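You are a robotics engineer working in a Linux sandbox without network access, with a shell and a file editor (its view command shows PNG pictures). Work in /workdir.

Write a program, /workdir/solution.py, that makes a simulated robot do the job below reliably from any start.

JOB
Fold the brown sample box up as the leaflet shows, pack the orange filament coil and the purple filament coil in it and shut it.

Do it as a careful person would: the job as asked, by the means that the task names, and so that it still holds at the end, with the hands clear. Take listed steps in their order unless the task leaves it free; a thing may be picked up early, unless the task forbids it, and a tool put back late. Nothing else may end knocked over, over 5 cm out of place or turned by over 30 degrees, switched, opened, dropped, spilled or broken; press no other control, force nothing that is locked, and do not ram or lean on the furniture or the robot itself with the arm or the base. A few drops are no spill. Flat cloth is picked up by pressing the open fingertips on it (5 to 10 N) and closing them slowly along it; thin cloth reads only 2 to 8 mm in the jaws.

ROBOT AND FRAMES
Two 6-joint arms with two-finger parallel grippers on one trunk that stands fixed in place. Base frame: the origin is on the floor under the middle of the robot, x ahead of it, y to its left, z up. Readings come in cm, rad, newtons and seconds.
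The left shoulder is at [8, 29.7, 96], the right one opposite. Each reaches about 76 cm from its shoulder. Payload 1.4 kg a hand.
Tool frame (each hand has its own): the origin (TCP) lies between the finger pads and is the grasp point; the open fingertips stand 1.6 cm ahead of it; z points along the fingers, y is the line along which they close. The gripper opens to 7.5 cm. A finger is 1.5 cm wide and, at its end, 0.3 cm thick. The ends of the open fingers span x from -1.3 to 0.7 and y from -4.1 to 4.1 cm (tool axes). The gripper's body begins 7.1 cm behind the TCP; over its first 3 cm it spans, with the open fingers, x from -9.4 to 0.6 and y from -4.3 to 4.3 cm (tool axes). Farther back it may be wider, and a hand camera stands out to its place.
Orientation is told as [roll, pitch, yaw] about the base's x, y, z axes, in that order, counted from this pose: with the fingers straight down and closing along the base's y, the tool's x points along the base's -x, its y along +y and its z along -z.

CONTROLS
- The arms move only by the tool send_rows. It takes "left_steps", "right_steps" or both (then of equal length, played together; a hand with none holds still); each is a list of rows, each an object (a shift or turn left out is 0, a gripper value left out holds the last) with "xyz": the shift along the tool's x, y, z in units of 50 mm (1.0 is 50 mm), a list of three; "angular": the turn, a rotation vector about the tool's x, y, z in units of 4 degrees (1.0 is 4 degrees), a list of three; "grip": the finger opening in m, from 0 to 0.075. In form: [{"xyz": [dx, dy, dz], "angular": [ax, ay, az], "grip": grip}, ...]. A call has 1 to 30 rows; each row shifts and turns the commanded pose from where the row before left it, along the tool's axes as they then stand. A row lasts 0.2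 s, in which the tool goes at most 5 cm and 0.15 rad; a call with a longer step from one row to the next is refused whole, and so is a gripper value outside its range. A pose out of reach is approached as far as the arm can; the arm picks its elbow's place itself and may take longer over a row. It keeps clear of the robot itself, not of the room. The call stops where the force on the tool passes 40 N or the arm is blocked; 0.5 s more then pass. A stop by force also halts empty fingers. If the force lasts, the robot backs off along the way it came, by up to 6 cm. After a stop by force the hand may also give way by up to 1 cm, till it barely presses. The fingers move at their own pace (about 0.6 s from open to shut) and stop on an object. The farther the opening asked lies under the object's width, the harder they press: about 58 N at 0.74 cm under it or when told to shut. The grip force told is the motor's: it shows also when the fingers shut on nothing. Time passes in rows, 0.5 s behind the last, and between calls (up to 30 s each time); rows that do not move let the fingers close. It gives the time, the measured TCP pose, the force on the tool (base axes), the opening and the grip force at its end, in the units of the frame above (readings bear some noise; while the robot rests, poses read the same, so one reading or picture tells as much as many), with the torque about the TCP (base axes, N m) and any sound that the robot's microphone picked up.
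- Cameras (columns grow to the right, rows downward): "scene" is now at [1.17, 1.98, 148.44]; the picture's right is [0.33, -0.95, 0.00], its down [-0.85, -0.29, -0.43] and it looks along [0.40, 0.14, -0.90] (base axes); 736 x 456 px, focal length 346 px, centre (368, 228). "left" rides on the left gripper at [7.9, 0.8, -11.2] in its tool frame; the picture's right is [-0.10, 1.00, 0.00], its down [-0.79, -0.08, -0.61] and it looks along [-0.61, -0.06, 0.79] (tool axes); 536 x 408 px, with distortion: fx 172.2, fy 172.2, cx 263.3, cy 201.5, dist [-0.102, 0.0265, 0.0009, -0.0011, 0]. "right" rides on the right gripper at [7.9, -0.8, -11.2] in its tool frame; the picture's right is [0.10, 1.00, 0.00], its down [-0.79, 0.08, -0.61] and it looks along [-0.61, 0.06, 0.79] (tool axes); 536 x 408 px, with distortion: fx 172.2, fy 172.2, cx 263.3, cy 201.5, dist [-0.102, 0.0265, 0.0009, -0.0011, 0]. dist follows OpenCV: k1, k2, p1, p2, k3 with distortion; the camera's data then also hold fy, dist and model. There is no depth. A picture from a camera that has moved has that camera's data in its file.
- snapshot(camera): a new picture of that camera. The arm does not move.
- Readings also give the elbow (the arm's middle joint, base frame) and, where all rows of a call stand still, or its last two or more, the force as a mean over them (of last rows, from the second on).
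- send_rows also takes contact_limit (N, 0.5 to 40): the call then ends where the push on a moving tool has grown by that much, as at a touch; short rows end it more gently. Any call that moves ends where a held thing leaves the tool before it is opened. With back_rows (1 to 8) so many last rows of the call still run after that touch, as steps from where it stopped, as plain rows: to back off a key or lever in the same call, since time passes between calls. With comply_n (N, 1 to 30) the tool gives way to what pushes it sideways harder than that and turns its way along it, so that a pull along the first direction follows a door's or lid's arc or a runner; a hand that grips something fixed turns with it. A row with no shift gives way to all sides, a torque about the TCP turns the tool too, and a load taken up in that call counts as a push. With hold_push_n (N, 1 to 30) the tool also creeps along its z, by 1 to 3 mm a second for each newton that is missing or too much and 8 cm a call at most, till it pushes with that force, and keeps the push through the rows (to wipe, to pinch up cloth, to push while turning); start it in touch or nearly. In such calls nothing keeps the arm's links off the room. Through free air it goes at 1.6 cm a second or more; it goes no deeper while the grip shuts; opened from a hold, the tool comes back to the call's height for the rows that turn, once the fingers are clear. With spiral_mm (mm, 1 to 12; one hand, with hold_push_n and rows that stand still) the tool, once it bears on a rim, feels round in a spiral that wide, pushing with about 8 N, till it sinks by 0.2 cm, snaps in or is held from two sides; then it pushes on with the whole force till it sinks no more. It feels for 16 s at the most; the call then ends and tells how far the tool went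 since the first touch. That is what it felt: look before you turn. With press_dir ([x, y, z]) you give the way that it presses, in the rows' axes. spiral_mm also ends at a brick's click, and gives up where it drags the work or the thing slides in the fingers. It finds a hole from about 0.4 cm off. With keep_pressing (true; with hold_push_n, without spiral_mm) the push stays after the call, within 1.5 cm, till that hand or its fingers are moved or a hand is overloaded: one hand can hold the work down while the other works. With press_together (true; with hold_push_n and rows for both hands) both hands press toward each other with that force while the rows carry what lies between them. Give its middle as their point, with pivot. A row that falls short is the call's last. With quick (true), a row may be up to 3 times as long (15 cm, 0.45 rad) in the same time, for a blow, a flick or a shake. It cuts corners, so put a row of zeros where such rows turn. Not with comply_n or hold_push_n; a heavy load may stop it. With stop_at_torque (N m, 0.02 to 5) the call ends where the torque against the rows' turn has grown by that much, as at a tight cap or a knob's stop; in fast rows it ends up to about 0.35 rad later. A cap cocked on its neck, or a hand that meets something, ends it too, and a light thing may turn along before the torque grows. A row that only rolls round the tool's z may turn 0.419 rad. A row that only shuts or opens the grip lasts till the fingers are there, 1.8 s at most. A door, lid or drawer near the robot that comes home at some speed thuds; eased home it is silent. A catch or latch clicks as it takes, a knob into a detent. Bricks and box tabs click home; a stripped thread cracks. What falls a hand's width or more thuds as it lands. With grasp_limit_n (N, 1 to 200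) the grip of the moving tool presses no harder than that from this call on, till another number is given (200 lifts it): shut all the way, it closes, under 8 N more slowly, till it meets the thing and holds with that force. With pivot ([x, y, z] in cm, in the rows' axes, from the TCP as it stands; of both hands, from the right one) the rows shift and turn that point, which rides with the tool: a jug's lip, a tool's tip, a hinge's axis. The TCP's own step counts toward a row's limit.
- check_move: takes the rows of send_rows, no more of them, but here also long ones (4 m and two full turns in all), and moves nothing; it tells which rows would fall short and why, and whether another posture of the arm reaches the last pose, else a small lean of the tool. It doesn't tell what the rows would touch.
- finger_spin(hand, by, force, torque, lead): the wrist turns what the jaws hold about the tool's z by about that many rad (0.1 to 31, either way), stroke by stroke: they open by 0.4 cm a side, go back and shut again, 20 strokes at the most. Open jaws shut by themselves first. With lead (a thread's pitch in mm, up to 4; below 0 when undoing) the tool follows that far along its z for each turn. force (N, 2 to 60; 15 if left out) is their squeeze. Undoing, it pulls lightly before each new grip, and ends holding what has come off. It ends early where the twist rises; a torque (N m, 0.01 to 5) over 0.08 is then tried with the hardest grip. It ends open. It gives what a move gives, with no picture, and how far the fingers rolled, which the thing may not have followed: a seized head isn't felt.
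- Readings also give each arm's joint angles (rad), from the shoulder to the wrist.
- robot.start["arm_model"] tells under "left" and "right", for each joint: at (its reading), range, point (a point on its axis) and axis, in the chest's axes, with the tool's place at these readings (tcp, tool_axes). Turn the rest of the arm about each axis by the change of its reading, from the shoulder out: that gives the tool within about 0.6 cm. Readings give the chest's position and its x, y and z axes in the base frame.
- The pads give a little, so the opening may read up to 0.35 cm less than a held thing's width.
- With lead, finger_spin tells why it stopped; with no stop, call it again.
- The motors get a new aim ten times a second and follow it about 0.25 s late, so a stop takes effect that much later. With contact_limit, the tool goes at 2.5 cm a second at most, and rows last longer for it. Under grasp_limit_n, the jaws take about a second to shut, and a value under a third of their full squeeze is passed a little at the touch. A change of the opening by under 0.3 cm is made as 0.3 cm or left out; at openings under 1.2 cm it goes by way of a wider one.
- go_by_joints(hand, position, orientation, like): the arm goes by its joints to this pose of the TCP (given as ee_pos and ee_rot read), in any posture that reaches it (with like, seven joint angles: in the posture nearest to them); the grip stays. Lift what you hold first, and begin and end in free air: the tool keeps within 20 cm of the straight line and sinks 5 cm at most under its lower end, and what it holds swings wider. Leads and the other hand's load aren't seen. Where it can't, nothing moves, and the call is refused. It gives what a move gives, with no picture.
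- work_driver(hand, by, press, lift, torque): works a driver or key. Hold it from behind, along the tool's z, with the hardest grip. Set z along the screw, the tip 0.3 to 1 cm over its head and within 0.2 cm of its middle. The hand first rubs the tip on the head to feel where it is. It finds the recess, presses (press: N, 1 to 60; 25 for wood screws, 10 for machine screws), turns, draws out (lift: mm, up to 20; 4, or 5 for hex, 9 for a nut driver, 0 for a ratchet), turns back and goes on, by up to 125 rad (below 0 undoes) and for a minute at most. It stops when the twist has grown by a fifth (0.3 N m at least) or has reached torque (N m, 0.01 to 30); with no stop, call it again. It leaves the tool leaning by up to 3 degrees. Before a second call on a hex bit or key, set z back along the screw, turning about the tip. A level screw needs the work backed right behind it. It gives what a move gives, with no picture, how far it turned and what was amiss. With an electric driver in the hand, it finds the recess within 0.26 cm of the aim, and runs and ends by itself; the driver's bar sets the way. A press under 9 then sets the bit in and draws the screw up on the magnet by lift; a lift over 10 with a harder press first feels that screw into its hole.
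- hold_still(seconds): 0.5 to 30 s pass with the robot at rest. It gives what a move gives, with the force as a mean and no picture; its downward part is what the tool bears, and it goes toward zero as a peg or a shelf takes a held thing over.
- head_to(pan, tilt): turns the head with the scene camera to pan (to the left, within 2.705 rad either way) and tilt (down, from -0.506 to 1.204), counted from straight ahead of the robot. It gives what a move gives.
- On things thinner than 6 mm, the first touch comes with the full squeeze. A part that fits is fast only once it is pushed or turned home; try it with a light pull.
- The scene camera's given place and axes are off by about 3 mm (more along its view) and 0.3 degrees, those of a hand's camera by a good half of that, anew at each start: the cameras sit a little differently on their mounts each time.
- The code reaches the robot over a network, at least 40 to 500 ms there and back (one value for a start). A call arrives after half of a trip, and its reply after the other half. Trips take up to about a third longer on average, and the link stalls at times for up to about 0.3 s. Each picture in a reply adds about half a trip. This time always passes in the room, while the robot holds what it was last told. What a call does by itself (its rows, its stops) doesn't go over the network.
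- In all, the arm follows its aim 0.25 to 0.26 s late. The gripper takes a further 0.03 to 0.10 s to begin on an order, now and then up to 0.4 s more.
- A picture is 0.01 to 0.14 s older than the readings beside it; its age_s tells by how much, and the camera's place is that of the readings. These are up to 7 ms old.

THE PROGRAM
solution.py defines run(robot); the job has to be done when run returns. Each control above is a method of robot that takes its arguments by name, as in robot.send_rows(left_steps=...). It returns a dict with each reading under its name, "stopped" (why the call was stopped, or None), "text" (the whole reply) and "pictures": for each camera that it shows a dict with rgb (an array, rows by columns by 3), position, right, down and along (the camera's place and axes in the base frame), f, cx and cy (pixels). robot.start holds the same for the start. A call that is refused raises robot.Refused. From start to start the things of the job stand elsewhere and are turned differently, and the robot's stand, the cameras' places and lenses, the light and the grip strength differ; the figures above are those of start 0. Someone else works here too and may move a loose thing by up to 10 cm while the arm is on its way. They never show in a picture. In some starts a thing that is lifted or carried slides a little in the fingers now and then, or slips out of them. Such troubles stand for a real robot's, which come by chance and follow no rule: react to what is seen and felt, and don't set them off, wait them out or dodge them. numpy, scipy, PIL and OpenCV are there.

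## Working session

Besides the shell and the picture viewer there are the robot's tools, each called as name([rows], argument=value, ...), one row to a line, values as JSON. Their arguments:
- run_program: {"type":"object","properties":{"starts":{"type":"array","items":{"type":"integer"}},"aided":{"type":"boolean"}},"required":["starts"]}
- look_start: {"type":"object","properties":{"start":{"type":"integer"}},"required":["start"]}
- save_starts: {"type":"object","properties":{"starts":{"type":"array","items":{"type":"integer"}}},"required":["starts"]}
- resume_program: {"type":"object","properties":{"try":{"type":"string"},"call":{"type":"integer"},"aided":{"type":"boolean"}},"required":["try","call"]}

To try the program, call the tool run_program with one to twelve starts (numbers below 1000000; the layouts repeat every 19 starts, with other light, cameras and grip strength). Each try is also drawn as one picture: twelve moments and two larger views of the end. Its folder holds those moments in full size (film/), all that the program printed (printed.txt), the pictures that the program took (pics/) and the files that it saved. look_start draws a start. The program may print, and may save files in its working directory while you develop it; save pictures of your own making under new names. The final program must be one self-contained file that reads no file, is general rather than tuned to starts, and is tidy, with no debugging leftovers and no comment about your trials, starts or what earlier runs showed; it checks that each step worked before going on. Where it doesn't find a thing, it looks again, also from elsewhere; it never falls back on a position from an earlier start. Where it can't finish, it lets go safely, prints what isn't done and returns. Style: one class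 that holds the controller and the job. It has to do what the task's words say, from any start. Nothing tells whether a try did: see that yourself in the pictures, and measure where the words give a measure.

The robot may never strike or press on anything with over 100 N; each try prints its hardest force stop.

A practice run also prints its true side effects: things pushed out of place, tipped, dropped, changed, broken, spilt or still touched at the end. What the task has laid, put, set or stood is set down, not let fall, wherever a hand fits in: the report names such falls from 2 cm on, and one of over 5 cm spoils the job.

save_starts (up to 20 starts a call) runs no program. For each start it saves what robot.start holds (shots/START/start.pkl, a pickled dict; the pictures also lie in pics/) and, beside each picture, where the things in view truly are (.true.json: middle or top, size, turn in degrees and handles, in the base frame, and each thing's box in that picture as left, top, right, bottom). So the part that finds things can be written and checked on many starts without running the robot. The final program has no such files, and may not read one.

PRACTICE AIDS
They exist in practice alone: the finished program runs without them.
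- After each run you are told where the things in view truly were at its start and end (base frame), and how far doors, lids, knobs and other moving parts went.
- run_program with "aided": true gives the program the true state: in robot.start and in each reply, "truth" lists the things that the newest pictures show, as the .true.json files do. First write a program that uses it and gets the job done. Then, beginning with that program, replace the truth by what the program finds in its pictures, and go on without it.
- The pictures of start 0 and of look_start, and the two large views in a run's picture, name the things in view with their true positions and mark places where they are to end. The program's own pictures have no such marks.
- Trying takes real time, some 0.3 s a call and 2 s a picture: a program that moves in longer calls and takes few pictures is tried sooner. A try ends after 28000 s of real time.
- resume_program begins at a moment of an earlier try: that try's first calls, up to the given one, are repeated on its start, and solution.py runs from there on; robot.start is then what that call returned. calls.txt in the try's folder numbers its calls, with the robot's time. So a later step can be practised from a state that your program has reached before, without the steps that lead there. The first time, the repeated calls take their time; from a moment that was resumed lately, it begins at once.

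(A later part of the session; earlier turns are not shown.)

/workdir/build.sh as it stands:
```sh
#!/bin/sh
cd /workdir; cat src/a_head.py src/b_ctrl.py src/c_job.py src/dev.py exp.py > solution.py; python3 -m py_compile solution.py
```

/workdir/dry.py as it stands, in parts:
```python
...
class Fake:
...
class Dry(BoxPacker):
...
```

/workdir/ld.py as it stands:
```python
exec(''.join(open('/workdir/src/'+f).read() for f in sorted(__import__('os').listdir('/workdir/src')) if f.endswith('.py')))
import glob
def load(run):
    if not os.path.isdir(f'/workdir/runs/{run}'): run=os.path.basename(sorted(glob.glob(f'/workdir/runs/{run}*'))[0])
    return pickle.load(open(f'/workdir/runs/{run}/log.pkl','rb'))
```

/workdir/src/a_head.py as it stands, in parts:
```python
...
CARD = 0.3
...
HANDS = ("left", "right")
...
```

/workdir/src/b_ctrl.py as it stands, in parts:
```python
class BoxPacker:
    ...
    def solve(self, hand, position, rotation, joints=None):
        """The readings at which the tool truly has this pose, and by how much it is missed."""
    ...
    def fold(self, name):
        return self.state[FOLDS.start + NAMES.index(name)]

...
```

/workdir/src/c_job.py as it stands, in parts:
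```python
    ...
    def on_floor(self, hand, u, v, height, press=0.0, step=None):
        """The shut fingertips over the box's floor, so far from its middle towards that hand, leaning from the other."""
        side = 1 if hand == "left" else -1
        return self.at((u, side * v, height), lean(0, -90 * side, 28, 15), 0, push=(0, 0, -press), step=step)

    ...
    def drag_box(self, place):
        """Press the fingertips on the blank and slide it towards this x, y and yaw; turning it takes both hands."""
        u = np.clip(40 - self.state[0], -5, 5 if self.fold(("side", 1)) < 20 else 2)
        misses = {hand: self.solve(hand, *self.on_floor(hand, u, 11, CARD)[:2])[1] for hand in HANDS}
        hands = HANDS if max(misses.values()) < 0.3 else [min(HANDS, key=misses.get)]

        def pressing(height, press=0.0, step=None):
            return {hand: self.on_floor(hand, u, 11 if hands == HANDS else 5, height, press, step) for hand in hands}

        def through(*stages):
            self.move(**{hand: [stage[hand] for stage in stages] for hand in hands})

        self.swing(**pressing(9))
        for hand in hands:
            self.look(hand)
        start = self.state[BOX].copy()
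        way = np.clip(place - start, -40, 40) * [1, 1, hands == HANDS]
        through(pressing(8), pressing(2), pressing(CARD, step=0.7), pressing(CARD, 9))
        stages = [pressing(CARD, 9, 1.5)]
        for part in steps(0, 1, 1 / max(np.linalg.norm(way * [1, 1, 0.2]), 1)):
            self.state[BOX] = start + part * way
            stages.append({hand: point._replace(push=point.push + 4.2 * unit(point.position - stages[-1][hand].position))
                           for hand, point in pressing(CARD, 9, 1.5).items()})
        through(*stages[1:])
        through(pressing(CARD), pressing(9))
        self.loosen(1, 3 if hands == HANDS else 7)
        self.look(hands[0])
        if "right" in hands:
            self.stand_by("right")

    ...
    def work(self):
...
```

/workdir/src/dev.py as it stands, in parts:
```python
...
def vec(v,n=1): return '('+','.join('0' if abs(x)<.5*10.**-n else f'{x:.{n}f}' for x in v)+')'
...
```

```bash
cd /workdir && cat src/b_ctrl.py
```

```text
class BoxPacker:
    def __init__(self, robot):
        self.robot = robot
        self.now = robot.start
        self.arms = {hand: arm_of(robot.start, hand) for hand in HANDS}
        self.state = np.zeros(SIZE)
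        spread = np.zeros(SIZE)
        for hand in HANDS:
            spread[ERRORS[hand]] = [0.025, 0.025, 0.025, 0.05, 0.05, 0.05, 0.5, 0.5, 0.3, 0.12, 0.12, 0.12]
        spread[HEAD] = [0.25, 0.25, 0.35, 0.004, 0.004, 0.004]
        self.cov = np.diag(spread ** 2)
        self.sent = {hand: self.read_pose(hand) for hand in HANDS}
        self.meant = {}
        self.aim = {hand: self.joints(hand) for hand in HANDS}
        self.lead = {hand: np.zeros(6) for hand in HANDS}
        self.grip = {hand: 7.5 for hand in HANDS}
        self.push = {hand: NO_PUSH for hand in HANDS}
        self.bias = {hand: np.zeros(6) for hand in HANDS}
        self.unsure = {hand: True for hand in HANDS}
        self.clicks = 0
        self.wary = True
        self.table = self.near_x = self.far_x = self.front_place = self.lid_place = None
        self.coils = {}

    # ---- arms ----

    def joints(self, hand):
        return np.array(self.now[hand + "_joint angles"])[JOINTS]

    def gap(self, hand):
        return self.now[hand + "_finger_gap"]

    def read_pose(self, hand):
        return (np.array(self.now[hand + "_ee_pos"], float),
                Rotation.from_euler("xyz", self.now[hand + "_ee_rot"]).as_matrix() @ DOWN)

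    def true_chain(self, hand, joints, state=None):
        """forward() for these readings, with the arm's estimated errors."""
        errors = (self.state if state is None else state)[ERRORS[hand]]
        tcp, tool, points, axes = forward(self.arms[hand], joints + errors[:6] + sag(self.arms[hand], joints))
        return tcp + errors[6:9], tool, points + errors[6:9], axes

    def pose(self, hand):
        return self.true_chain(hand, self.joints(hand))[:2]

    def aimed(self, hand):
        return self.true_chain(hand, self.aim[hand])[:2]

    def solve(self, hand, position, rotation, joints=None):
        """The readings at which the tool truly has this pose, and by how much it is missed."""
        arm, errors = self.arms[hand], self.state[ERRORS[hand]]
        joints = self.aim[hand] if joints is None else joints
        offset = errors[:6] + sag(arm, joints)
        low, high = arm.limits[:, 0] + 0.05, arm.limits[:, 1] - 0.05
        low[2] = 0.42
        joints, miss = inverse(arm, position - errors[6:9], rotation, joints + offset, low + offset, high + offset)
        return joints - offset, miss

    def plan(self, hand, waypoints, usual):
        """The rows along straight lines through the waypoints."""
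        (position, rotation), joints = self.aimed(hand), self.aim[hand]
        grip, push, rows = self.grip[hand], self.push[hand], []
        for goal in waypoints:
            twist = rotvec(goal.rotation @ rotation.T)
            goal_grip = grip if goal.grip is None else goal.grip
            step = goal.step or usual
            count = int(max(1, np.ceil(max(np.linalg.norm(goal.position - position) / step,
                                           np.linalg.norm(twist) / min(0.11, 0.07 * step),
                                           np.linalg.norm(goal.push - push) / 4, abs(goal_grip - grip) / 2.0))))
            count = 1 if step == ONE_ROW else count
            for part in np.arange(1, count + 1) / count:
                joints, miss = self.solve(hand, position + part * (goal.position - position),
                                          turn(part * twist) @ rotation, joints)
                rows.append(Row(joints, grip + part * (goal_grip - grip), push + part * (goal.push - push),
                                goal.contact, miss))
            position, rotation, grip, push = goal.position, goal.rotation, goal_grip, goal.push
        return rows

    def command(self, hand, row):
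        """The pose to command for a row: the soft joints are led by their friction and by the wanted push."""
        arm = self.arms[hand]
        tcp, tool, points, axes = forward(arm, row.joints)
        slope = jacobian(tcp + tool @ row.contact, points, axes)[:3]
        bias = row.push @ slope / JOINT_STIFFNESS
        bias *= MOST_LEAD / max(np.linalg.norm(slope @ bias), MOST_LEAD)
        self.lead[hand] = np.clip(self.lead[hand] + (row.joints + bias - self.aim[hand] - self.bias[hand]) / 0.008, -1, 1)
        self.aim[hand], self.bias[hand], self.grip[hand], self.push[hand] = row.joints, bias, row.grip, row.push
        joints = np.clip(row.joints + bias + self.lead[hand] * JOINT_FRICTION, *(arm.limits + [0.01, -0.01]).T)
        return forward(arm, joints)[:2]

    def subdivided(self, targets):
        """The commanded poses and grips, with more put between those that are too far apart for one row."""
        poses, dense = dict(self.sent), []
        for target in targets:
            moves = {hand: (position - poses[hand][0], rotvec(poses[hand][1].T @ rotation))
                     for hand, (position, rotation, _) in target.items()}
            count = int(max(max(np.linalg.norm(shift) / 4.9, np.linalg.norm(twist) / 0.147)
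                            for shift, twist in moves.values())) + 1
            dense += [{hand: (poses[hand][0] + part * shift, poses[hand][1] @ turn(part * twist), target[hand][2])
                       for hand, (shift, twist) in moves.items()} for part in np.arange(1, count + 1) / count]
            poses.update(dense[-1])
        return dense

    def send(self, targets, **options):
        """One call of send_rows."""
        rows = {hand + "_steps": [] for hand in targets[0]}
        for target in targets:
            for hand, (position, rotation, grip) in target.items():
                before, axes = self.sent[hand]
                rows[hand + "_steps"].append({"xyz": ((position - before) @ axes / 5).tolist(),
                                              "angular": (np.degrees(rotvec(axes.T @ rotation)) / 4).tolist(),
                                              "grip": float(np.clip(grip / 100, 0, 0.075))})
                self.sent[hand] = (position, rotation)
        self.now = self.robot.send_rows(**rows, **options)
        self.clicks += str(self.now.get("heard")).count("click")

    def play(self, plans, **options):
        """Send the planned rows. Card that slides in the jaws, or a pose missed by a little, halts nothing."""
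        targets = [{hand: (*self.command(hand, rows[min(index, len(rows) - 1)]), self.grip[hand])
                    for hand, rows in plans.items()} for index in range(max(map(len, plans.values())))]
        self.meant.update(targets[-1])
        missed = 0.0
        while targets:
            eased = {hand: meant for hand, meant in self.meant.items()
                     if self.push[hand].any() and np.linalg.norm(meant[0] - self.sent[hand][0]) > 0.05}
            targets = self.subdivided([{**eased, **target} for target in targets])
            batch, targets = targets[:30], targets[30:]
            self.send(batch, **options)
            stopped, text = self.now["stopped"], self.now["text"]
            short = re.search(r"as far as the arm can: rows? (\d+)(?:.*?short by ([\d.]+) cm and ([\d.]+) rad)?", text)
            if stopped:
                row = re.search(r"stopped in row (\d+)", text)
                targets = batch[min(int(row[1]) if row else 0, len(batch) - 1):] + targets
                self.sent = {hand: self.read_pose(hand) for hand in HANDS}
                self.unsure = {hand: True for hand in HANDS}
                missed += 0.4 if "left the tool" in stopped else np.inf
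            elif short:
                targets = batch[int(short[1]):] + targets
                self.sent.update({hand: target[:2] for hand, target in batch[int(short[1]) - 1].items()})
                self.unsure.update({hand: True for hand in batch[0]})
                missed += float(short[2] or 1) + 5 * float(short[3] or 0)
            if missed > MOST_MISSED:
                for hand in plans:
                    self.forget(hand)
                    if self.grip[hand] or self.now[hand + "_grip_force"] < 15:
                        self.grip[hand] = min(self.gap(hand), 7.5)
                raise Halted(stopped or "a pose is out of reach")

    def forget(self, hand):
        """Plan on from where the hand is."""
        self.aim[hand] = self.joints(hand)
        self.lead[hand], self.bias[hand], self.push[hand] = np.zeros(6), np.zeros(6), NO_PUSH

    def anchor(self, hand):
        """In free air: command the present pose anew, so that the commanded pose is known again."""
        position, rotation = self.read_pose(hand)
        with suppress(self.robot.Refused):
            self.now = self.robot.go_by_joints(hand=hand, position=position.tolist(), like=self.now[hand + "_joint angles"],
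                                               orientation=self.now[hand + "_ee_rot"])
            self.sent[hand], self.unsure[hand] = (position, rotation), False
            self.forget(hand)

    def move(self, step=2.5, left=None, right=None, **options):
        self.play({hand: self.plan(hand, path, step) for hand, path in zip(HANDS, (left, right)) if path}, **options)

    def insist(self, **paths):
        """Move; after a halt, go on to the end of the paths with less push."""
        for _ in range(3):
            with suppress(Halted):
                return self.move(**paths)
            paths = {hand: [path[-1]._replace(push=0.7 * path[-1].push, step=1)] for hand, path in paths.items()}
        raise Halted("the hand is blocked")

    def swing(self, **goals):
        """Go through free air by the joints."""
        plans, ends = {}, {}
        for hand, goal in goals.items():
            if self.unsure[hand]:
                self.anchor(hand)
            ends[hand] = self.solve(hand, goal.position, goal.rotation)
        count = int(max(np.abs(joints - self.aim[hand]).max() for hand, (joints, _) in ends.items()) / 0.08) + 2
        for hand, (joints, miss) in ends.items():
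            grip = self.grip[hand] if goals[hand].grip is None else goals[hand].grip
            plans[hand] = [Row(self.aim[hand] + part * (joints - self.aim[hand]), grip, NO_PUSH, TIPS, miss)
                           for part in np.arange(1, count + 1) / count]
        self.play(plans)

    def wait(self, seconds):
        self.now = self.robot.hold_still(seconds=seconds)

    def back_off(self, hand, height=12):
        """Let go and rise into free air; shut, empty fingers stay shut."""
        grip = 7.5 if self.gap(hand) > EMPTY else 0.0
        for _ in range(3):
            position, rotation = self.aimed(hand)
            rise = np.array([0, 0, TABLE + height - position[2]])
            with suppress(Halted):
                if rise[2] > 1:
                    path = [Waypoint(position + part * rise, rotation, grip, NO_PUSH, TIPS, step)
                            for part, step in ((0.02, ONE_ROW), (0.04, ONE_ROW), (0.06, ONE_ROW), (0.1, ONE_ROW), (1, 2))]
                    self.move(**{hand: path}, grasp_limit_n=200)
                break
        if self.unsure[hand]:
            self.anchor(hand)

    def check_grasp(self, hand, least=EMPTY, most=1.3):
        if not least < self.gap(hand) < most:
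            raise Halted("the jaws do not hold what they should")

    # ---- the box frame ----

    def point(self, u, v, w):
        return yawed(self.state[2]) @ [u, v, w] + [self.state[0], self.state[1], TABLE]

    def local(self, point):
        return (point - self.point(0, 0, 0)) @ yawed(self.state[2])

    def at(self, tip, rotation, grip=None, aside=0.0, push=(0, 0, 0), step=None):
        """The waypoint that puts the fingertips (or a point aside of them along the tool's y) at a place on the box."""
        yaw, contact = yawed(self.state[2]), np.array([0, aside, TIP])
        return Waypoint(self.point(*tip) - yaw @ rotation @ contact, yaw @ rotation, grip, yaw @ push, contact, step)

    @staticmethod
    def above(x, y, height, rotation, grip=None, step=None, press=0.0):
        """The waypoint that puts the fingertips so high over a place on the table."""
        return Waypoint([x, y, TABLE + height] - rotation @ TIPS, rotation, grip, np.array([0, 0, -press]), TIPS, step)

    def tip(self, hand, aside=0.0):
        position, rotation = self.pose(hand)
        return self.local(position + rotation @ [0, aside, TIP])

    def fold(self, name):
        return self.state[FOLDS.start + NAMES.index(name)]

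    def expect(self, name, angle, spread):
        index = FOLDS.start + NAMES.index(name)
        self.cov[index, :] = self.cov[:, index] = 0
        self.state[index], self.cov[index, index] = angle, spread ** 2

    def off_place(self, place):
        """How far the box is from this x, y and yaw."""
        return np.linalg.norm((self.state[BOX] - place) * [1, 1, 0.4])

    def loosen(self, shift, yaw):
        self.cov[BOX, BOX] += np.diag([shift, shift, yaw]) ** 2

    # ---- seeing ----

    def picture(self, name):
        return camera_of(self.robot.snapshot(camera=name)["pictures"][name])

    def corrected(self, name, camera, state):
        """The camera where it truly is by this state, and how its shift and turn depend on the state.

        Six more entries behind the state hold what the arm's errors do not explain in this one picture."""
        slope = np.hstack([np.zeros((6, SIZE)), np.eye(6)])
        position, axes = camera.position, camera.axes
        if name in HANDS:
            read_tcp, read_tool = forward(self.arms[name], self.joints(name))[:2]
            tcp, tool, points, joint_axes = self.true_chain(name, self.joints(name), state)
            position = tcp + tool @ ((position - read_tcp) @ read_tool + state[ERRORS[name]][9:])
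            axes = tool @ read_tool.T @ axes
            slope[:, ERRORS[name]] = np.hstack([jacobian(position, points, joint_axes),
                                                np.vstack([np.hstack([np.eye(3), tool]), np.zeros((3, 6))])])
        else:
            position, axes = position + state[HEAD][:3], turn(state[HEAD][3:]) @ axes
            slope[:, HEAD] = np.eye(6)
        moved = {"position": position + state[SIZE:SIZE + 3], "axes": turn(state[SIZE + 3:]) @ axes}
        return SimpleNamespace(**{**vars(camera), **moved}), slope

    def track(self, name, camera, slack=1):
        """Fit the box's edges to a picture and update the estimate; gives the share of edges that were found."""
        features = colour_features(camera.rgb)
        prior = np.r_[self.state, np.zeros(6)]
        cov = np.diag(np.r_[np.zeros(SIZE), np.repeat([0.12 * slack, 0.006 * slack] if name in HANDS else [0.02, 0.0003], 3) ** 2] + 1e-8)
        cov[:SIZE, :SIZE] += self.cov
        information = np.linalg.inv(cov)
        state = prior.copy()
        spreads = np.sqrt(np.diag(cov)[FOLDS])

        def look(reach, panels=None):
            view, slope = self.corrected(name, camera, state)
            edges = edge_profiles(view, features, state, reach, panels)
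            if edges is not None:
                edges.slope = edges.by_camera @ slope
                edges.slope[:, :FOLDS.stop] += edges.by_state
            return edges

        sure = ~(CARRIED & (spreads > 4)).any(1)
        edges = look(1, sure)
        if edges is not None:
            rigid = cov.copy()
            rigid[FOLDS, :] = rigid[:, FOLDS] = 0
            doubt = np.sqrt(np.percentile(np.einsum("ni,ij,nj->n", edges.slope, rigid, edges.slope), 75))
            if doubt > 2:
                state += self.best_guess(look(min(int(3 * doubt) + 3, 45), sure), rigid)
        for index in np.flatnonzero(spreads > 4):
            sure = ~(CARRIED & (spreads > 4) & (np.arange(len(NAMES)) > index)).any(1)
            angles = state[FOLDS.start + index] + np.arange(-9 * spreads[index], 4.01 * spreads[index], 2.5)
            scores = []
            for angle in angles[angles > -4]:
                state[FOLDS.start + index] = angle
                edges = look(2, CARRIED[:, index] & sure)
                found = 0 if edges is None else (np.minimum(edges.response.max(1), 0.7) - 0.3)[edges.response.any(1)].sum()
                scores.append(found - min(0.15 * ((angle - prior[FOLDS.start + index]) / spreads[index]) ** 2, 1.2))
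            state[FOLDS.start + index] = angles[angles > -4][np.argmax(scores)]
        for reach in (8, 5, 4, 3, 3):
            edges = look(reach)
            if edges is None:
                return 0.0
            response = np.maximum(edges.response - 0.12 - (reach > 5) * np.median(edges.response, 1, keepdims=True), 0)
            step = np.zeros(len(state))
            for width in reach / np.array([2, 2, 3]):
                expected = edges.slope @ step
                peak = (response * np.exp(-(edges.offsets - expected[:, None]) ** 2 / (2 * max(width, 1.5) ** 2))).argmax(1)
                near = response ** 4 * (np.abs(edges.offsets - edges.offsets[peak][:, None]) < 1.6)
                offset = near @ edges.offsets / (near.sum(1) + 1e-12)
                weight = np.minimum(response[np.arange(len(peak)), peak] / 0.2, 1)
                weight = weight / (1 + ((offset - expected) / max(width / 2, 0.7)) ** 2)
                total = edges.slope.T @ (edges.slope * weight[:, None]) / 4 + information
                step = np.linalg.solve(total, edges.slope.T @ (weight * offset) / 4 - information @ (state - prior))
            state += step
        counted = edges.response.any(1)
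        self.found = dict(zip(NAMES, np.bincount(edges.panel, weight > 0.4, len(NAMES))))
        self.fit = (self.corrected(name, camera, state)[0], state, edges, offset, weight)
        share = (weight > 0.4).sum() / (counted.sum() + 20)
        if share > FOUND:
            self.state, self.cov = state[:SIZE], np.linalg.inv(total)[:SIZE, :SIZE]
        return share

    @staticmethod
    def best_guess(edges, cov):
        """The step within a wide uncertainty that lays most edges on something like them."""
        random = np.random.default_rng(0)
        values, vectors = np.linalg.eigh(cov)
        root = vectors * np.sqrt(np.maximum(values, 0))
        _, strengths, directions = np.linalg.svd(edges.slope @ root, full_matrices=False)
        basis = root @ directions[:6].T
        slope = edges.slope @ basis
        strengths = np.maximum(strengths[:basis.shape[1]] / np.sqrt(len(slope)), 1e-3)
        response = np.maximum(np.minimum(edges.response, 0.7) - np.median(edges.response, 1, keepdims=True), 0)
        guesses = random.normal(size=(6000, basis.shape[1])) * 1.3
        for blur, keep in ((4, 150), (3, 60), (2, 20), (1, 5), (0.7, 1)):
            smooth = cv2.GaussianBlur(response, (0, 0), sigmaX=2 * blur, sigmaY=1e-3) * np.sqrt(blur + 1)
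            index = np.rint((guesses @ slope.T - edges.offsets[0]) * 2).astype(int).clip(0, len(edges.offsets) - 1)
            score = smooth[np.arange(len(slope)), index].sum(1) - 0.3 * (guesses ** 2).sum(1)
            best = guesses[np.argsort(-score)[:keep]]
            guesses = np.repeat(best, 3000 // keep, 0)
            guesses = np.vstack([best, guesses + random.normal(size=guesses.shape) * np.minimum(0.5 * blur / strengths, 0.5)])
        return basis @ best[0]

    def look(self, hand):
        """See the box from that hand, and halt the step if it is not about where it was."""
        camera = self.picture(hand)
        if self.track(hand, camera) <= FOUND:
            self.loosen(1.5, 4)
            if self.track(hand, camera) <= FOUND and self.wary:
                raise Halted("the box is not where it was")

    def rectified(self, name, camera):
        return self.corrected(name, camera, np.r_[self.state, np.zeros(6)])[0]

    def park(self, *hands):
        for hand in hands:
            self.back_off(hand, 17)
        self.swing(**{hand: self.above(*PARKED[hand], 20, lean(0, pitch=15)) for hand in hands})

    def overviews(self):
        """Pictures from the head, turned one way after the other."""
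        for pan, tilt in HEAD_TURNS:
            if np.abs(np.subtract(self.now["head pan, tilt"], (pan, tilt))).max() > 0.03:
                self.now = self.robot.head_to(pan=pan, tilt=tilt)
            yield self.picture("scene")

    def locate(self, turns):
        """With the hands out of the way, search the table for the box, turned by any of so many degrees."""
        self.park(*HANDS)
        state, cov = self.state, self.cov.copy()
        cov[BOX, :] = cov[:, BOX] = 0
        cov[BOX, BOX] = np.diag([1.0, 1.0, 2.5]) ** 2
        for camera in self.overviews():
            fits = [(FOUND, state, cov)]
            for place in likely_places(self.rectified("scene", camera), state, turns):
                self.state, self.cov = np.r_[place, state[BOX.stop:]], cov.copy()
                fits.append((self.track("scene", camera), self.state, self.cov))
            share, self.state, self.cov = max(fits, key=lambda fit: fit[0])
            if share > FOUND:
                return self.rectified("scene", camera)
        raise Stuck("the box cannot be found")

    def find_coils(self, *colours):
        """Search the table for these coils."""
        missing = set(colours)
        self.park("right")
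        for camera in self.overviews():
            for colour in list(missing):
                middle = find_coil(self.rectified("scene", camera), colour)
                if middle is not None:
                    self.coils[colour] = middle
                    missing.remove(colour)
            if not missing:
                return
            self.park("left")
        raise Stuck("a coil cannot be found")
```

```bash
cd /workdir && cat dry.py; cat st.sh; cat tr.py
```

```text
from ld import *
import collections
class Fake:
    class Refused(Exception): pass
    def __init__(s,n): s.start=pickle.load(open(f'/workdir/shots/{n}/start.pkl','rb')); s.now=dict(s.start); s.t=0; s.n=0
    def reply(s):
        b=s.b; r=dict(s.now,stopped=None,text='',clock=s.t); s.n+=1
        for h in HANDS:
            j=np.zeros(7); j[JOINTS]=b.aim[h]; r[h+'_joint angles']=j; r[h+'_finger_gap']=b.grip[h]
            p,R=forward(b.arms[h],b.aim[h])[:2]; r[h+'_ee_pos']=p; r[h+'_ee_rot']=Rotation.from_matrix(R@DOWN).as_euler('xyz')
        s.now=r; return r
    def send_rows(s,**k): s.t+=.8+.2*len(k.get('left_steps') or k['right_steps']); return s.reply()
    def go_by_joints(s,**k): s.t+=1; return s.reply()
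    def hold_still(s,seconds): s.t+=seconds; return s.reply()
    def head_to(s,pan,tilt): s.now['head pan, tilt']=[pan,tilt]; return s.reply()
    def snapshot(s,camera): s.n+=1; return s.start
class Dry(BoxPacker):
    def track(s,name,cam): return .9 if not s.table is None else BoxPacker.track(s,name,cam) if name=='scene' else .9
    def locate(s,t):
        if s.table is None: return BoxPacker.locate(s,t)
        print('   LOCATE',traceback.format_exc()[-300:]); raise Stuck('x')
    def check_grasp(s,*a): pass
    def find_coils(s,*c):
        if not s.coils: BoxPacker.find_coils(s,*c)
        s.park('right')
    def lock_inner(s): s.clicks=2; BoxPacker.lock_inner(s)
    def take_coil(s,c):
        s.wary=False; s.cur=c; keep=globals()['find_coil']; globals()['find_coil']=lambda *a:None
        try: return BoxPacker.take_coil(s,c)
        finally: globals()['find_coil']=keep
    def set_coil(s,m,b,p,base):
        if base==0: print('   put',s.cur,vec(s.coils[s.cur]),'->',vec(m),p)
        s.coils[s.cur]=np.array(m); BoxPacker.set_coil(s,m,b,p,base)
    def check_coil(s,*a): pass
    def review(s,name,angle,*a): BoxPacker.review(s,name,angle+(5 if angle<22 else 0),*a)
    def play(s,plans,**k):
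        for h,rows in plans.items():
            m=max(r.miss for r in rows)
            if m>.5:
                f=[f.name for f in traceback.extract_stack() if f.name not in('move','insist','play','<lambda>','swing','through')][-1]; s.miss[f+h[0]]=max(s.miss[f+h[0]],round(m,1))
        BoxPacker.play(s,plans,**k)
for n in (map(int,sys.argv[1:]) if len(sys.argv)>1 else range(19)):
    f=Fake(n); b=Dry(f); f.b=b; b.miss=collections.defaultdict(float); b.work()
    print(n,f'far {b.far_x:.0f} near {b.near_x:.0f} front {b.front_place[0]:.0f} t={f.t:.0f} n={f.n}',{k:float(v) for k,v in b.miss.items()})
for r in runs/$1*; do echo == $r; grep -E "^(HALT|STUCK|END)|click" $r/trace.txt | cut -c1-170; grep -E "^DONE" $r/trace.txt | tail -n 1 | cut -c1-210; grep -A60 Traceback $r/trace.txt | tail -n 6 | cut -c1-200; done
import sys,re,glob
# tr.py run from_call to_call [-s: keep see lines in full] ; prints only truth values that changed
run=sys.argv[1]; a=int(sys.argv[2]) if len(sys.argv)>2 else 0; b=int(sys.argv[3]) if len(sys.argv)>3 else 9999
flags=sys.argv[4] if len(sys.argv)>4 else ''
d=[p for p in sorted(glob.glob(f'/workdir/runs/{run}*')) if p.endswith(run)] or sorted(glob.glob(f'/workdir/runs/{run}*'))
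last={}; box=None; n=0
for l in open(d[0]+'/trace.txt'):
    l=l.rstrip(); m=re.match(r'#(\d+)',l)
    if m: n=int(m[1])
    def vals(t): return {k:int(v) for k,v,q in re.findall(r'([A-Za-z]+)=(-?\d+)(\??)',t) if k!='t'}
    if '| box' in l:
        head,bx=l.split('| box'); 
        if 'TRUE' in head: head,tt=head.split('TRUE')
        else:
            mm=re.search(r' (?!t=)[A-Za-z]+=-?\d',head); tt=head[mm.start():] if mm else ''; head=head[:mm.start()] if mm else head
        tv=vals(tt); ch=' '.join(f'{k}={tv.get(k,0)}' for k in {**last,**tv} if abs(tv.get(k,0)-last.get(k,0))>2)
        for k in {**last,**tv}:
            if abs(tv.get(k,0)-last.get(k,0))>2: last[k]=tv.get(k,0)
        p=[float(x) for x in re.findall(r'-?[\d.]+',bx)[:3]]; bt=''
        if box is None or max(abs(p[0]-box[0]),abs(p[1]-box[1]),abs(p[2]-box[2])/4)>.35 or 'tilt' in bx: box=p; bt=' box'+bx
        if ' see ' in head:
            ev=vals(head); e=[float(x) for x in re.findall(r'-?[\d.]+',head[head.rindex('('):])]
            sh=re.search(r'see (\w+) share ([\d.]+)',head)
            bad=' '.join(f'{k}:{ev.get(k,0)}/{tv.get(k,0)}' for k in {**ev,**tv} if abs(ev.get(k,0)-tv.get(k,0))>4)
            l=f'#{n} see {sh[1][0]} {sh[2]} err({e[0]-p[0]:.1f},{e[1]-p[1]:.1f},{e[2]-p[2]:.1f}) {bad} {ch}{bt}'
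            if 's' in flags and not bad: continue
        else: l=re.sub(r' t=\d+','',head).rstrip()+' '+ch+bt
    elif l.startswith('      ') and 't' in flags: continue
    if a<=n<=b: print(l.strip()[:200])
```

```bash
cd /workdir && sed -n 1,175p src/a_head.py
```

```text
"""Fold a flat mailer box, pack two filament coils in it and shut it.

Lengths are in cm. The box frame has its origin on the table under the middle of the box's floor:
u runs towards the far side wall, v towards the lid, w up. Side -1 is near the robot, side +1 far.
"""
import re
from collections import namedtuple
from contextlib import suppress
from types import SimpleNamespace

import cv2
import numpy as np
from scipy.spatial.transform import Rotation

TABLE = 74.0
CARD = 0.3
TIP = 1.6  # the fingertips stand this far ahead of the TCP
HANDS = ("left", "right")
DOWN = np.diag([-1.0, 1.0, -1.0])
JOINTS = [0, 1, 3, 4, 5, 6]
COIL_RADIUS, COIL_WALL, COIL_HEIGHT = 5.4, 4.55, 1.7  # the wall's middle lies at COIL_WALL
COILS = {"orange": (0, 1, 0), "purple": (0, 0, -1)}  # the colour feature in which each stands out
COIL_PLACE = np.array([0, 0.4])  # where the coils are to lie in the box
EAR_IN = 62  # an ear that is folded this far lets the wall behind it come up
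EMPTY = 0.12  # jaws that read less hold no card
FOUND = 0.4  # a picture shows the box if this share of its edges is found
PARKED = {"left": (27, 46), "right": (27, -40)}
HEAD_TURNS = ((0.15, 1.12), (0.55, 1.0), (-0.3, 1.0))
CELL = 0.3  # a view from above has one pixel for so much of the table
TOP_X, TOP_Y = np.arange(12, 90, CELL), np.arange(-55, 75, CELL)


def unit(vector):
    vector = np.asarray(vector, float)
    return vector / np.maximum(np.linalg.norm(vector, axis=-1, keepdims=True), 1e-9)


def turn(rotvec):
    """The rotation matrix of a rotation vector."""
    return cv2.Rodrigues(np.asarray(rotvec, float))[0]


def rotvec(matrix):
    return Rotation.from_matrix(matrix).as_rotvec()


def about(axis, degrees):
    return turn(unit(axis) * np.radians(degrees))


def yawed(degrees):
    return about([0, 0, 1], degrees)


def polar(radius, degrees):
    return radius * np.array([np.cos(np.radians(degrees)), np.sin(np.radians(degrees))])


def bearing_of(vector):
    return np.degrees(np.arctan2(vector[1], vector[0]))


def steps(start, end, most):
    """Evenly spaced values after start up to end, at most so far apart."""
    return np.linspace(start, end, int(abs(end - start) / most) + 2)[1:]


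def nearest_rotation(matrix):
    left, _, right = np.linalg.svd(np.asarray(matrix, float))
    return left @ right


def box_panels():
    """name: (parent, a point on the crease, the crease's axis, outline), all on the flat blank."""
    def mirrored(half):
        return half + [(-u, v) for u, v in reversed(half)]

    panels = {
        "floor": (None, (0, 0), (1, 0), mirrored([(7.65, -8.15), (7.65, 8.15)])),
        "front": ("floor", (0, -8.15), (-1, 0), mirrored([(7.65, -13.96), (7.65, -8.15)])),
        "top": ("front", (0, -13.96), (-1, 0), mirrored([(7.35, -14.64), (7.35, -13.96)])),
        "inner": ("top", (0, -14.64), (-1, 0), mirrored([(7.15, -20.25), (7.3, -14.64)])),
        "back": ("floor", (0, 8.15), (1, 0), mirrored([(7.65, 8.15), (7.65, 13.97)])),
        "lid": ("back", (0, 13.97), (1, 0), mirrored([(7.2, 13.97), (7.2, 29.29)])),
        "flap": ("lid", (0, 29.29), (1, 0), mirrored([(6.75, 29.29), (5.6, 34.3)])),
    }
    side = [(7.65, -7.82), (13.45, -7.82), (13.45, 7.82), (7.65, 7.82)]
    ear = [(7.95, 7.82), (13.25, 7.82), (13.25, 12.1), (12.2, 13.72), (7.95, 13.72)]
    wing = [(7.2, 14.55), (8.2, 14.7), (9.3, 15.4), (10.9, 17.4), (12.2, 19.9), (12.2, 26.6), (7.2, 28.6)]
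    for s in (-1, 1):
        panels["side", s] = ("floor", (7.65 * s, 0), (0, -s), [(s * u, v) for u, v in side])
        panels["wing", s] = ("lid", (7.2 * s, 0), (0, -s), [(s * u, v) for u, v in wing])
        for end in (-1, 1):
            panels["ear", s, end] = (("side", s), (0, 7.82 * end), (end, 0), [(s * u, end * v) for u, v in ear])
    return panels


PANELS = box_panels()


def panel_frames(folds):
    """name: (rotation, shift) that carry a point of the flat blank's mid-plane into the box frame."""
    frames = {None: (np.eye(3), np.array([0, 0, CARD / 2]))}
    for name, (parent, point, axis, _) in PANELS.items():
        rotation, shift = frames[parent]
        fold = about([*axis, 0], folds.get(name, 0.0))
        point = np.array([*point, 0.0])
        frames[name] = (rotation @ fold, shift + rotation @ (point - fold @ point))
    return frames


def panel_sides(name):
    """The start, end and outward normal of each side of a panel's outline."""
    corners = np.array(PANELS[name][3], float)
    ends = np.roll(corners, -1, 0)
    normals = unit((ends - corners)[:, ::-1]) * [1, -1]
    normals *= np.sign(((corners - corners.mean(0)) * normals).sum(1))[:, None]
    return corners, ends, normals


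def edge_samples(spacing):
    """Points along cut edges and creases: panel, point, direction, outward normal, is a crease."""
    def on_crease(name, point):
        _, origin, axis, outline = PANELS[name]
        off = np.subtract(outline + [point], origin)
        across, along = off @ [axis[1], -axis[0]], off @ axis
        hinged = along[:-1][np.abs(across[:-1]) < 0.01]
        return name != "floor" and abs(across[-1]) < 0.01 and hinged.min() < along[-1] < hinged.max()

    found = []
    for index, name in enumerate(PANELS):
        children = [child for child in PANELS if PANELS[child][0] == name]
        for start, end, normal in zip(*panel_sides(name)):
            length = np.linalg.norm(end - start)
            count = int(length / spacing)
            for part in (np.arange(count) + 0.5) / max(count, 1):
                point = start + part * (end - start)
                if not any(on_crease(child, point) for child in children):
                    found.append((index, [*point, 0], [*unit(end - start), 0], [*normal, 0], on_crease(name, point)))
    return [np.array(column) for column in zip(*found)]


SIDES = {name: panel_sides(name) for name in PANELS}
SAMPLES = edge_samples(0.9)
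NAMES = list(PANELS)
CARRIED = np.eye(len(NAMES), dtype=bool)  # [panel, crease]: folding that crease moves that panel
for _index, _name in enumerate(NAMES[1:], 1):
    CARRIED[_index] |= CARRIED[NAMES.index(PANELS[_name][0])]

# The estimate: the box's x, y and yaw, the folds (degrees), and for each arm its errors
# (six joint zeros in rad, the base's shift, the camera's shift on its mount), then the head camera's shift and turn.
BOX = slice(0, 3)
FOLDS = slice(3, 3 + len(NAMES))
ERRORS = {"left": slice(FOLDS.stop, FOLDS.stop + 12), "right": slice(FOLDS.stop + 12, FOLDS.stop + 24)}
HEAD = slice(FOLDS.stop + 24, FOLDS.stop + 30)
SIZE = HEAD.stop
JOINT_FRICTION = np.array([0.006, 0.020, 0.016, 0.032, 0.016, 0.019])  # rad that a joint trails its command
JOINT_STIFFNESS = np.array([8000, 8000, 8000, 760, 760, 760])  # N cm per rad
MOST_LEAD = 13  # a command farther than this from the tool counts as a blocked arm
MOST_MISSED = 4  # a move that falls short of its poses by more than this in all is halted
ONE_ROW = 99  # a step so long that a waypoint takes a single row
NO_PUSH, TIPS, PALM = np.zeros(3), np.array([0, 0, TIP]), np.array([0.6, 0, -7.1])
Waypoint = namedtuple("Waypoint", "position rotation grip push contact step")  # contact: where the push acts on the tool
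Row = namedtuple("Row", "joints grip push contact miss")

# Where the left hand works on the panels that it raises from the table: a point on the crease, the bearing
# away from it, the panel's width, the tool's yaw, and how far the tool may roll there.
Crease = namedtuple("Crease", "place bearing width yaw roll")
CREASES = {"flap": Crease((0, 29.29), 90, 5.0, 0, 60), "inner": Crease((-2, -14.55), -90, 5.7, 0, 45),
           **{("side", s): Crease((7.65 * s, 3), 90 - 90 * s, 5.8, -90, 55) for s in (-1, 1)},
           **{("wing", s): Crease((7.2 * s, 23), 90 - 90 * s, 5.0, -90, 60) for s in (-1, 1)}}


def camera_of(picture):
    axes = nearest_rotation(np.array([picture["right"], picture["down"], picture["along"]]).T)
```

```bash
cd /workdir && sh build.sh && cat > d9.py <<'E'
import sys; sys.argv=['x','9']
src=open('dry.py').read().split('for n in (map')[0]
exec(src)
class D2(Dry):
    def drag_box(s,place):
        u=np.clip(40-s.state[0],-5,5)
        print('drag',vec(s.state[:3]),{h:round(s.solve(h,*s.on_floor(h,u,11,CARD)[:2])[1],1) for h in HANDS})
        Dry.drag_box(s,place)
    def play(s,plans,**k):
        for h,rows in plans.items():
            m=[round(r.miss,1) for r in rows]
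            if max(m)>.5:
                f=[f.name for f in traceback.extract_stack() if f.name not in('move','insist','play','<lambda>','swing','through')][-1]; print(f,h,vec(s.state[:3]),[float(x) for x in m])
        Dry.play(s,plans,**k)
for n in (9,12):
    f=Fake(n); b=D2(f); f.b=b; b.miss=collections.defaultdict(float); b.work()
E
python3 d9.py
```

```text
   put orange (39.0,-9.7) -> (50.9,-14.3) 15
drag (40.8,36.9,37.2) {'left': np.float64(0.0), 'right': np.float64(5.6)}
drag (38.0,19.0,37.2) {'left': np.float64(0.0), 'right': np.float64(0.5)}
drag (38.0,19.0,37.2) {'left': np.float64(0.0), 'right': np.float64(0.5)}
drag (38.0,19.0,37.2) {'left': np.float64(0.0), 'right': np.float64(0.5)}
drag (38.0,19.0,37.2) {'left': np.float64(0.0), 'right': np.float64(0.5)}
drag (38.0,19.0,37.2) {'left': np.float64(0.0), 'right': np.float64(0.5)}
drag (38.0,19.0,37.2) {'left': np.float64(0.0), 'right': np.float64(0.5)}
drag (38.0,19.0,37.2) {'left': np.float64(0.0), 'right': np.float64(0.5)}
drag (38.0,19.0,37.2) {'left': np.float64(0.0), 'right': np.float64(0.5)}
drag (38.0,19.0,37.2) {'left': np.float64(0.0), 'right': np.float64(0.5)}
drag (38.0,19.0,37.2) {'left': np.float64(0.0), 'right': np.float64(0.5)}
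drag (38.0,19.0,37.2) {'left': np.float64(0.0), 'right': np.float64(0.5)}
drag (38.0,19.0,37.2) {'left': np.float64(0.0), 'right': np.float64(0.5)}
drag (38.0,19.0,37.2) {'left': np.float64(0.0), 'right': np.float64(0.5)}
drag (38.0,19.0,37.2) {'left': np.float64(0.0), 'right': np.float64(0.5)}
drag (38.0,19.0,37.2) {'left': np.float64(0.0), 'right': np.float64(0.5)}
Not done: laying out the blank, folding the box, packing the coils, shutting the box (the blank cannot be brought within reach).
drag (36.5,14.0,-4.7) {'left': np.float64(0.0), 'right': np.float64(0.0)}
bend left (38.0,16.0,0) [0.0, 0.0, 0.4, 1.4, 2.4, 1.8, 1.2, 0.6, 0.0, 0.0, 0.0, 0.0, 0.0, 0.0, 0.0, 0.0]
```

```bash
cd /workdir && python3 - <<'E'
import re
p='src/c_job.py'; s=open(p).read()
old=s[s.index('        u = np.clip(40 - self.state[0], -5, 5 if'):s.index('        def through(*stages):')]
new='''        slant, most = 11 * np.sin(np.radians(self.state[2])), 5 if self.fold(("side", 1)) < 20 else 2
        u = dict(zip(HANDS, np.clip(40 - self.state[0] + np.array([slant, -slant]), -5, most)))
        misses = {hand: self.solve(hand, *self.on_floor(hand, u[hand], 11, CARD)[:2])[1] for hand in HANDS}
        hands = HANDS if max(misses.values()) < 0.3 else [min(HANDS, key=misses.get)]

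        def pressing(height, press=0.0, step=None):
            return {hand: self.on_floor(hand, u[hand], 11 if hands == HANDS else 5, height, press, step) for hand in hands}

'''
s=s.replace(old,new); open(p,'w').write(s)
E
sh build.sh; cat > d9.py <<'E'
import sys; sys.argv=['x','9']
src=open('dry.py').read().split('for n in (map')[0]
exec(src)
class D2(Dry):
    def bend(s,name,*a): s.cur_name=name; Dry.bend(s,name,*a)
    def play(s,plans,**k):
        for h,rows in plans.items():
            m=[round(r.miss,1) for r in rows]
            if max(m)>.5:
                f=[(f.name,f.lineno,f.line[:50]) for f in traceback.extract_stack() if f.name not in('move','insist','play','<lambda>','swing','through')][-1]; print(f,s.cur_name,h,vec(s.state[:3]),s.fold(s.cur_name),[float(x) for x in m]); print([vec(r.joints,2) for r in rows[:8]]); print(s.arms[h].limits.T)
        Dry.play(s,plans,**k)
for n in (9,):
    f=Fake(n); b=D2(f); f.b=b; b.miss=collections.defaultdict(float); b.work()
E
python3 d9.py
```

```text
   put orange (39.0,-9.7) -> (50.9,-14.3) 15
('bend', 994, '') inner left (38.0,16.0,0) 25.000000000089457 [0.0, 0.0, 0.5, 1.4, 2.4, 1.8, 1.2, 0.6, 0.0, 0.0, 0.0, 0.0, 0.0, 0.0, 0.0, 0.0]
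['(0.77,1.03,1.06,1.20,1.73,0.78)', '(0.80,1.16,0.84,1.37,1.79,0.82)', '(0.82,1.24,0.69,1.49,1.85,0.86)', '(0.85,1.25,0.70,1.49,1.90,0.89)', '(0.87,1.26,0.70,1.49,1.95,0.91)', '(0.86,1.26,0.68,1.49,1.92,0.90)', '(0.85,1.27,0.67,1.49,1.88,0.88)', '(0.83,1.27,0.66,1.49,1.84,0.87)']
[[-2.58 -1.54  0.03 -1.54  0.03 -2.06]
 [ 3.02  2.06  3.05  1.54  3.11  2.06]]
```

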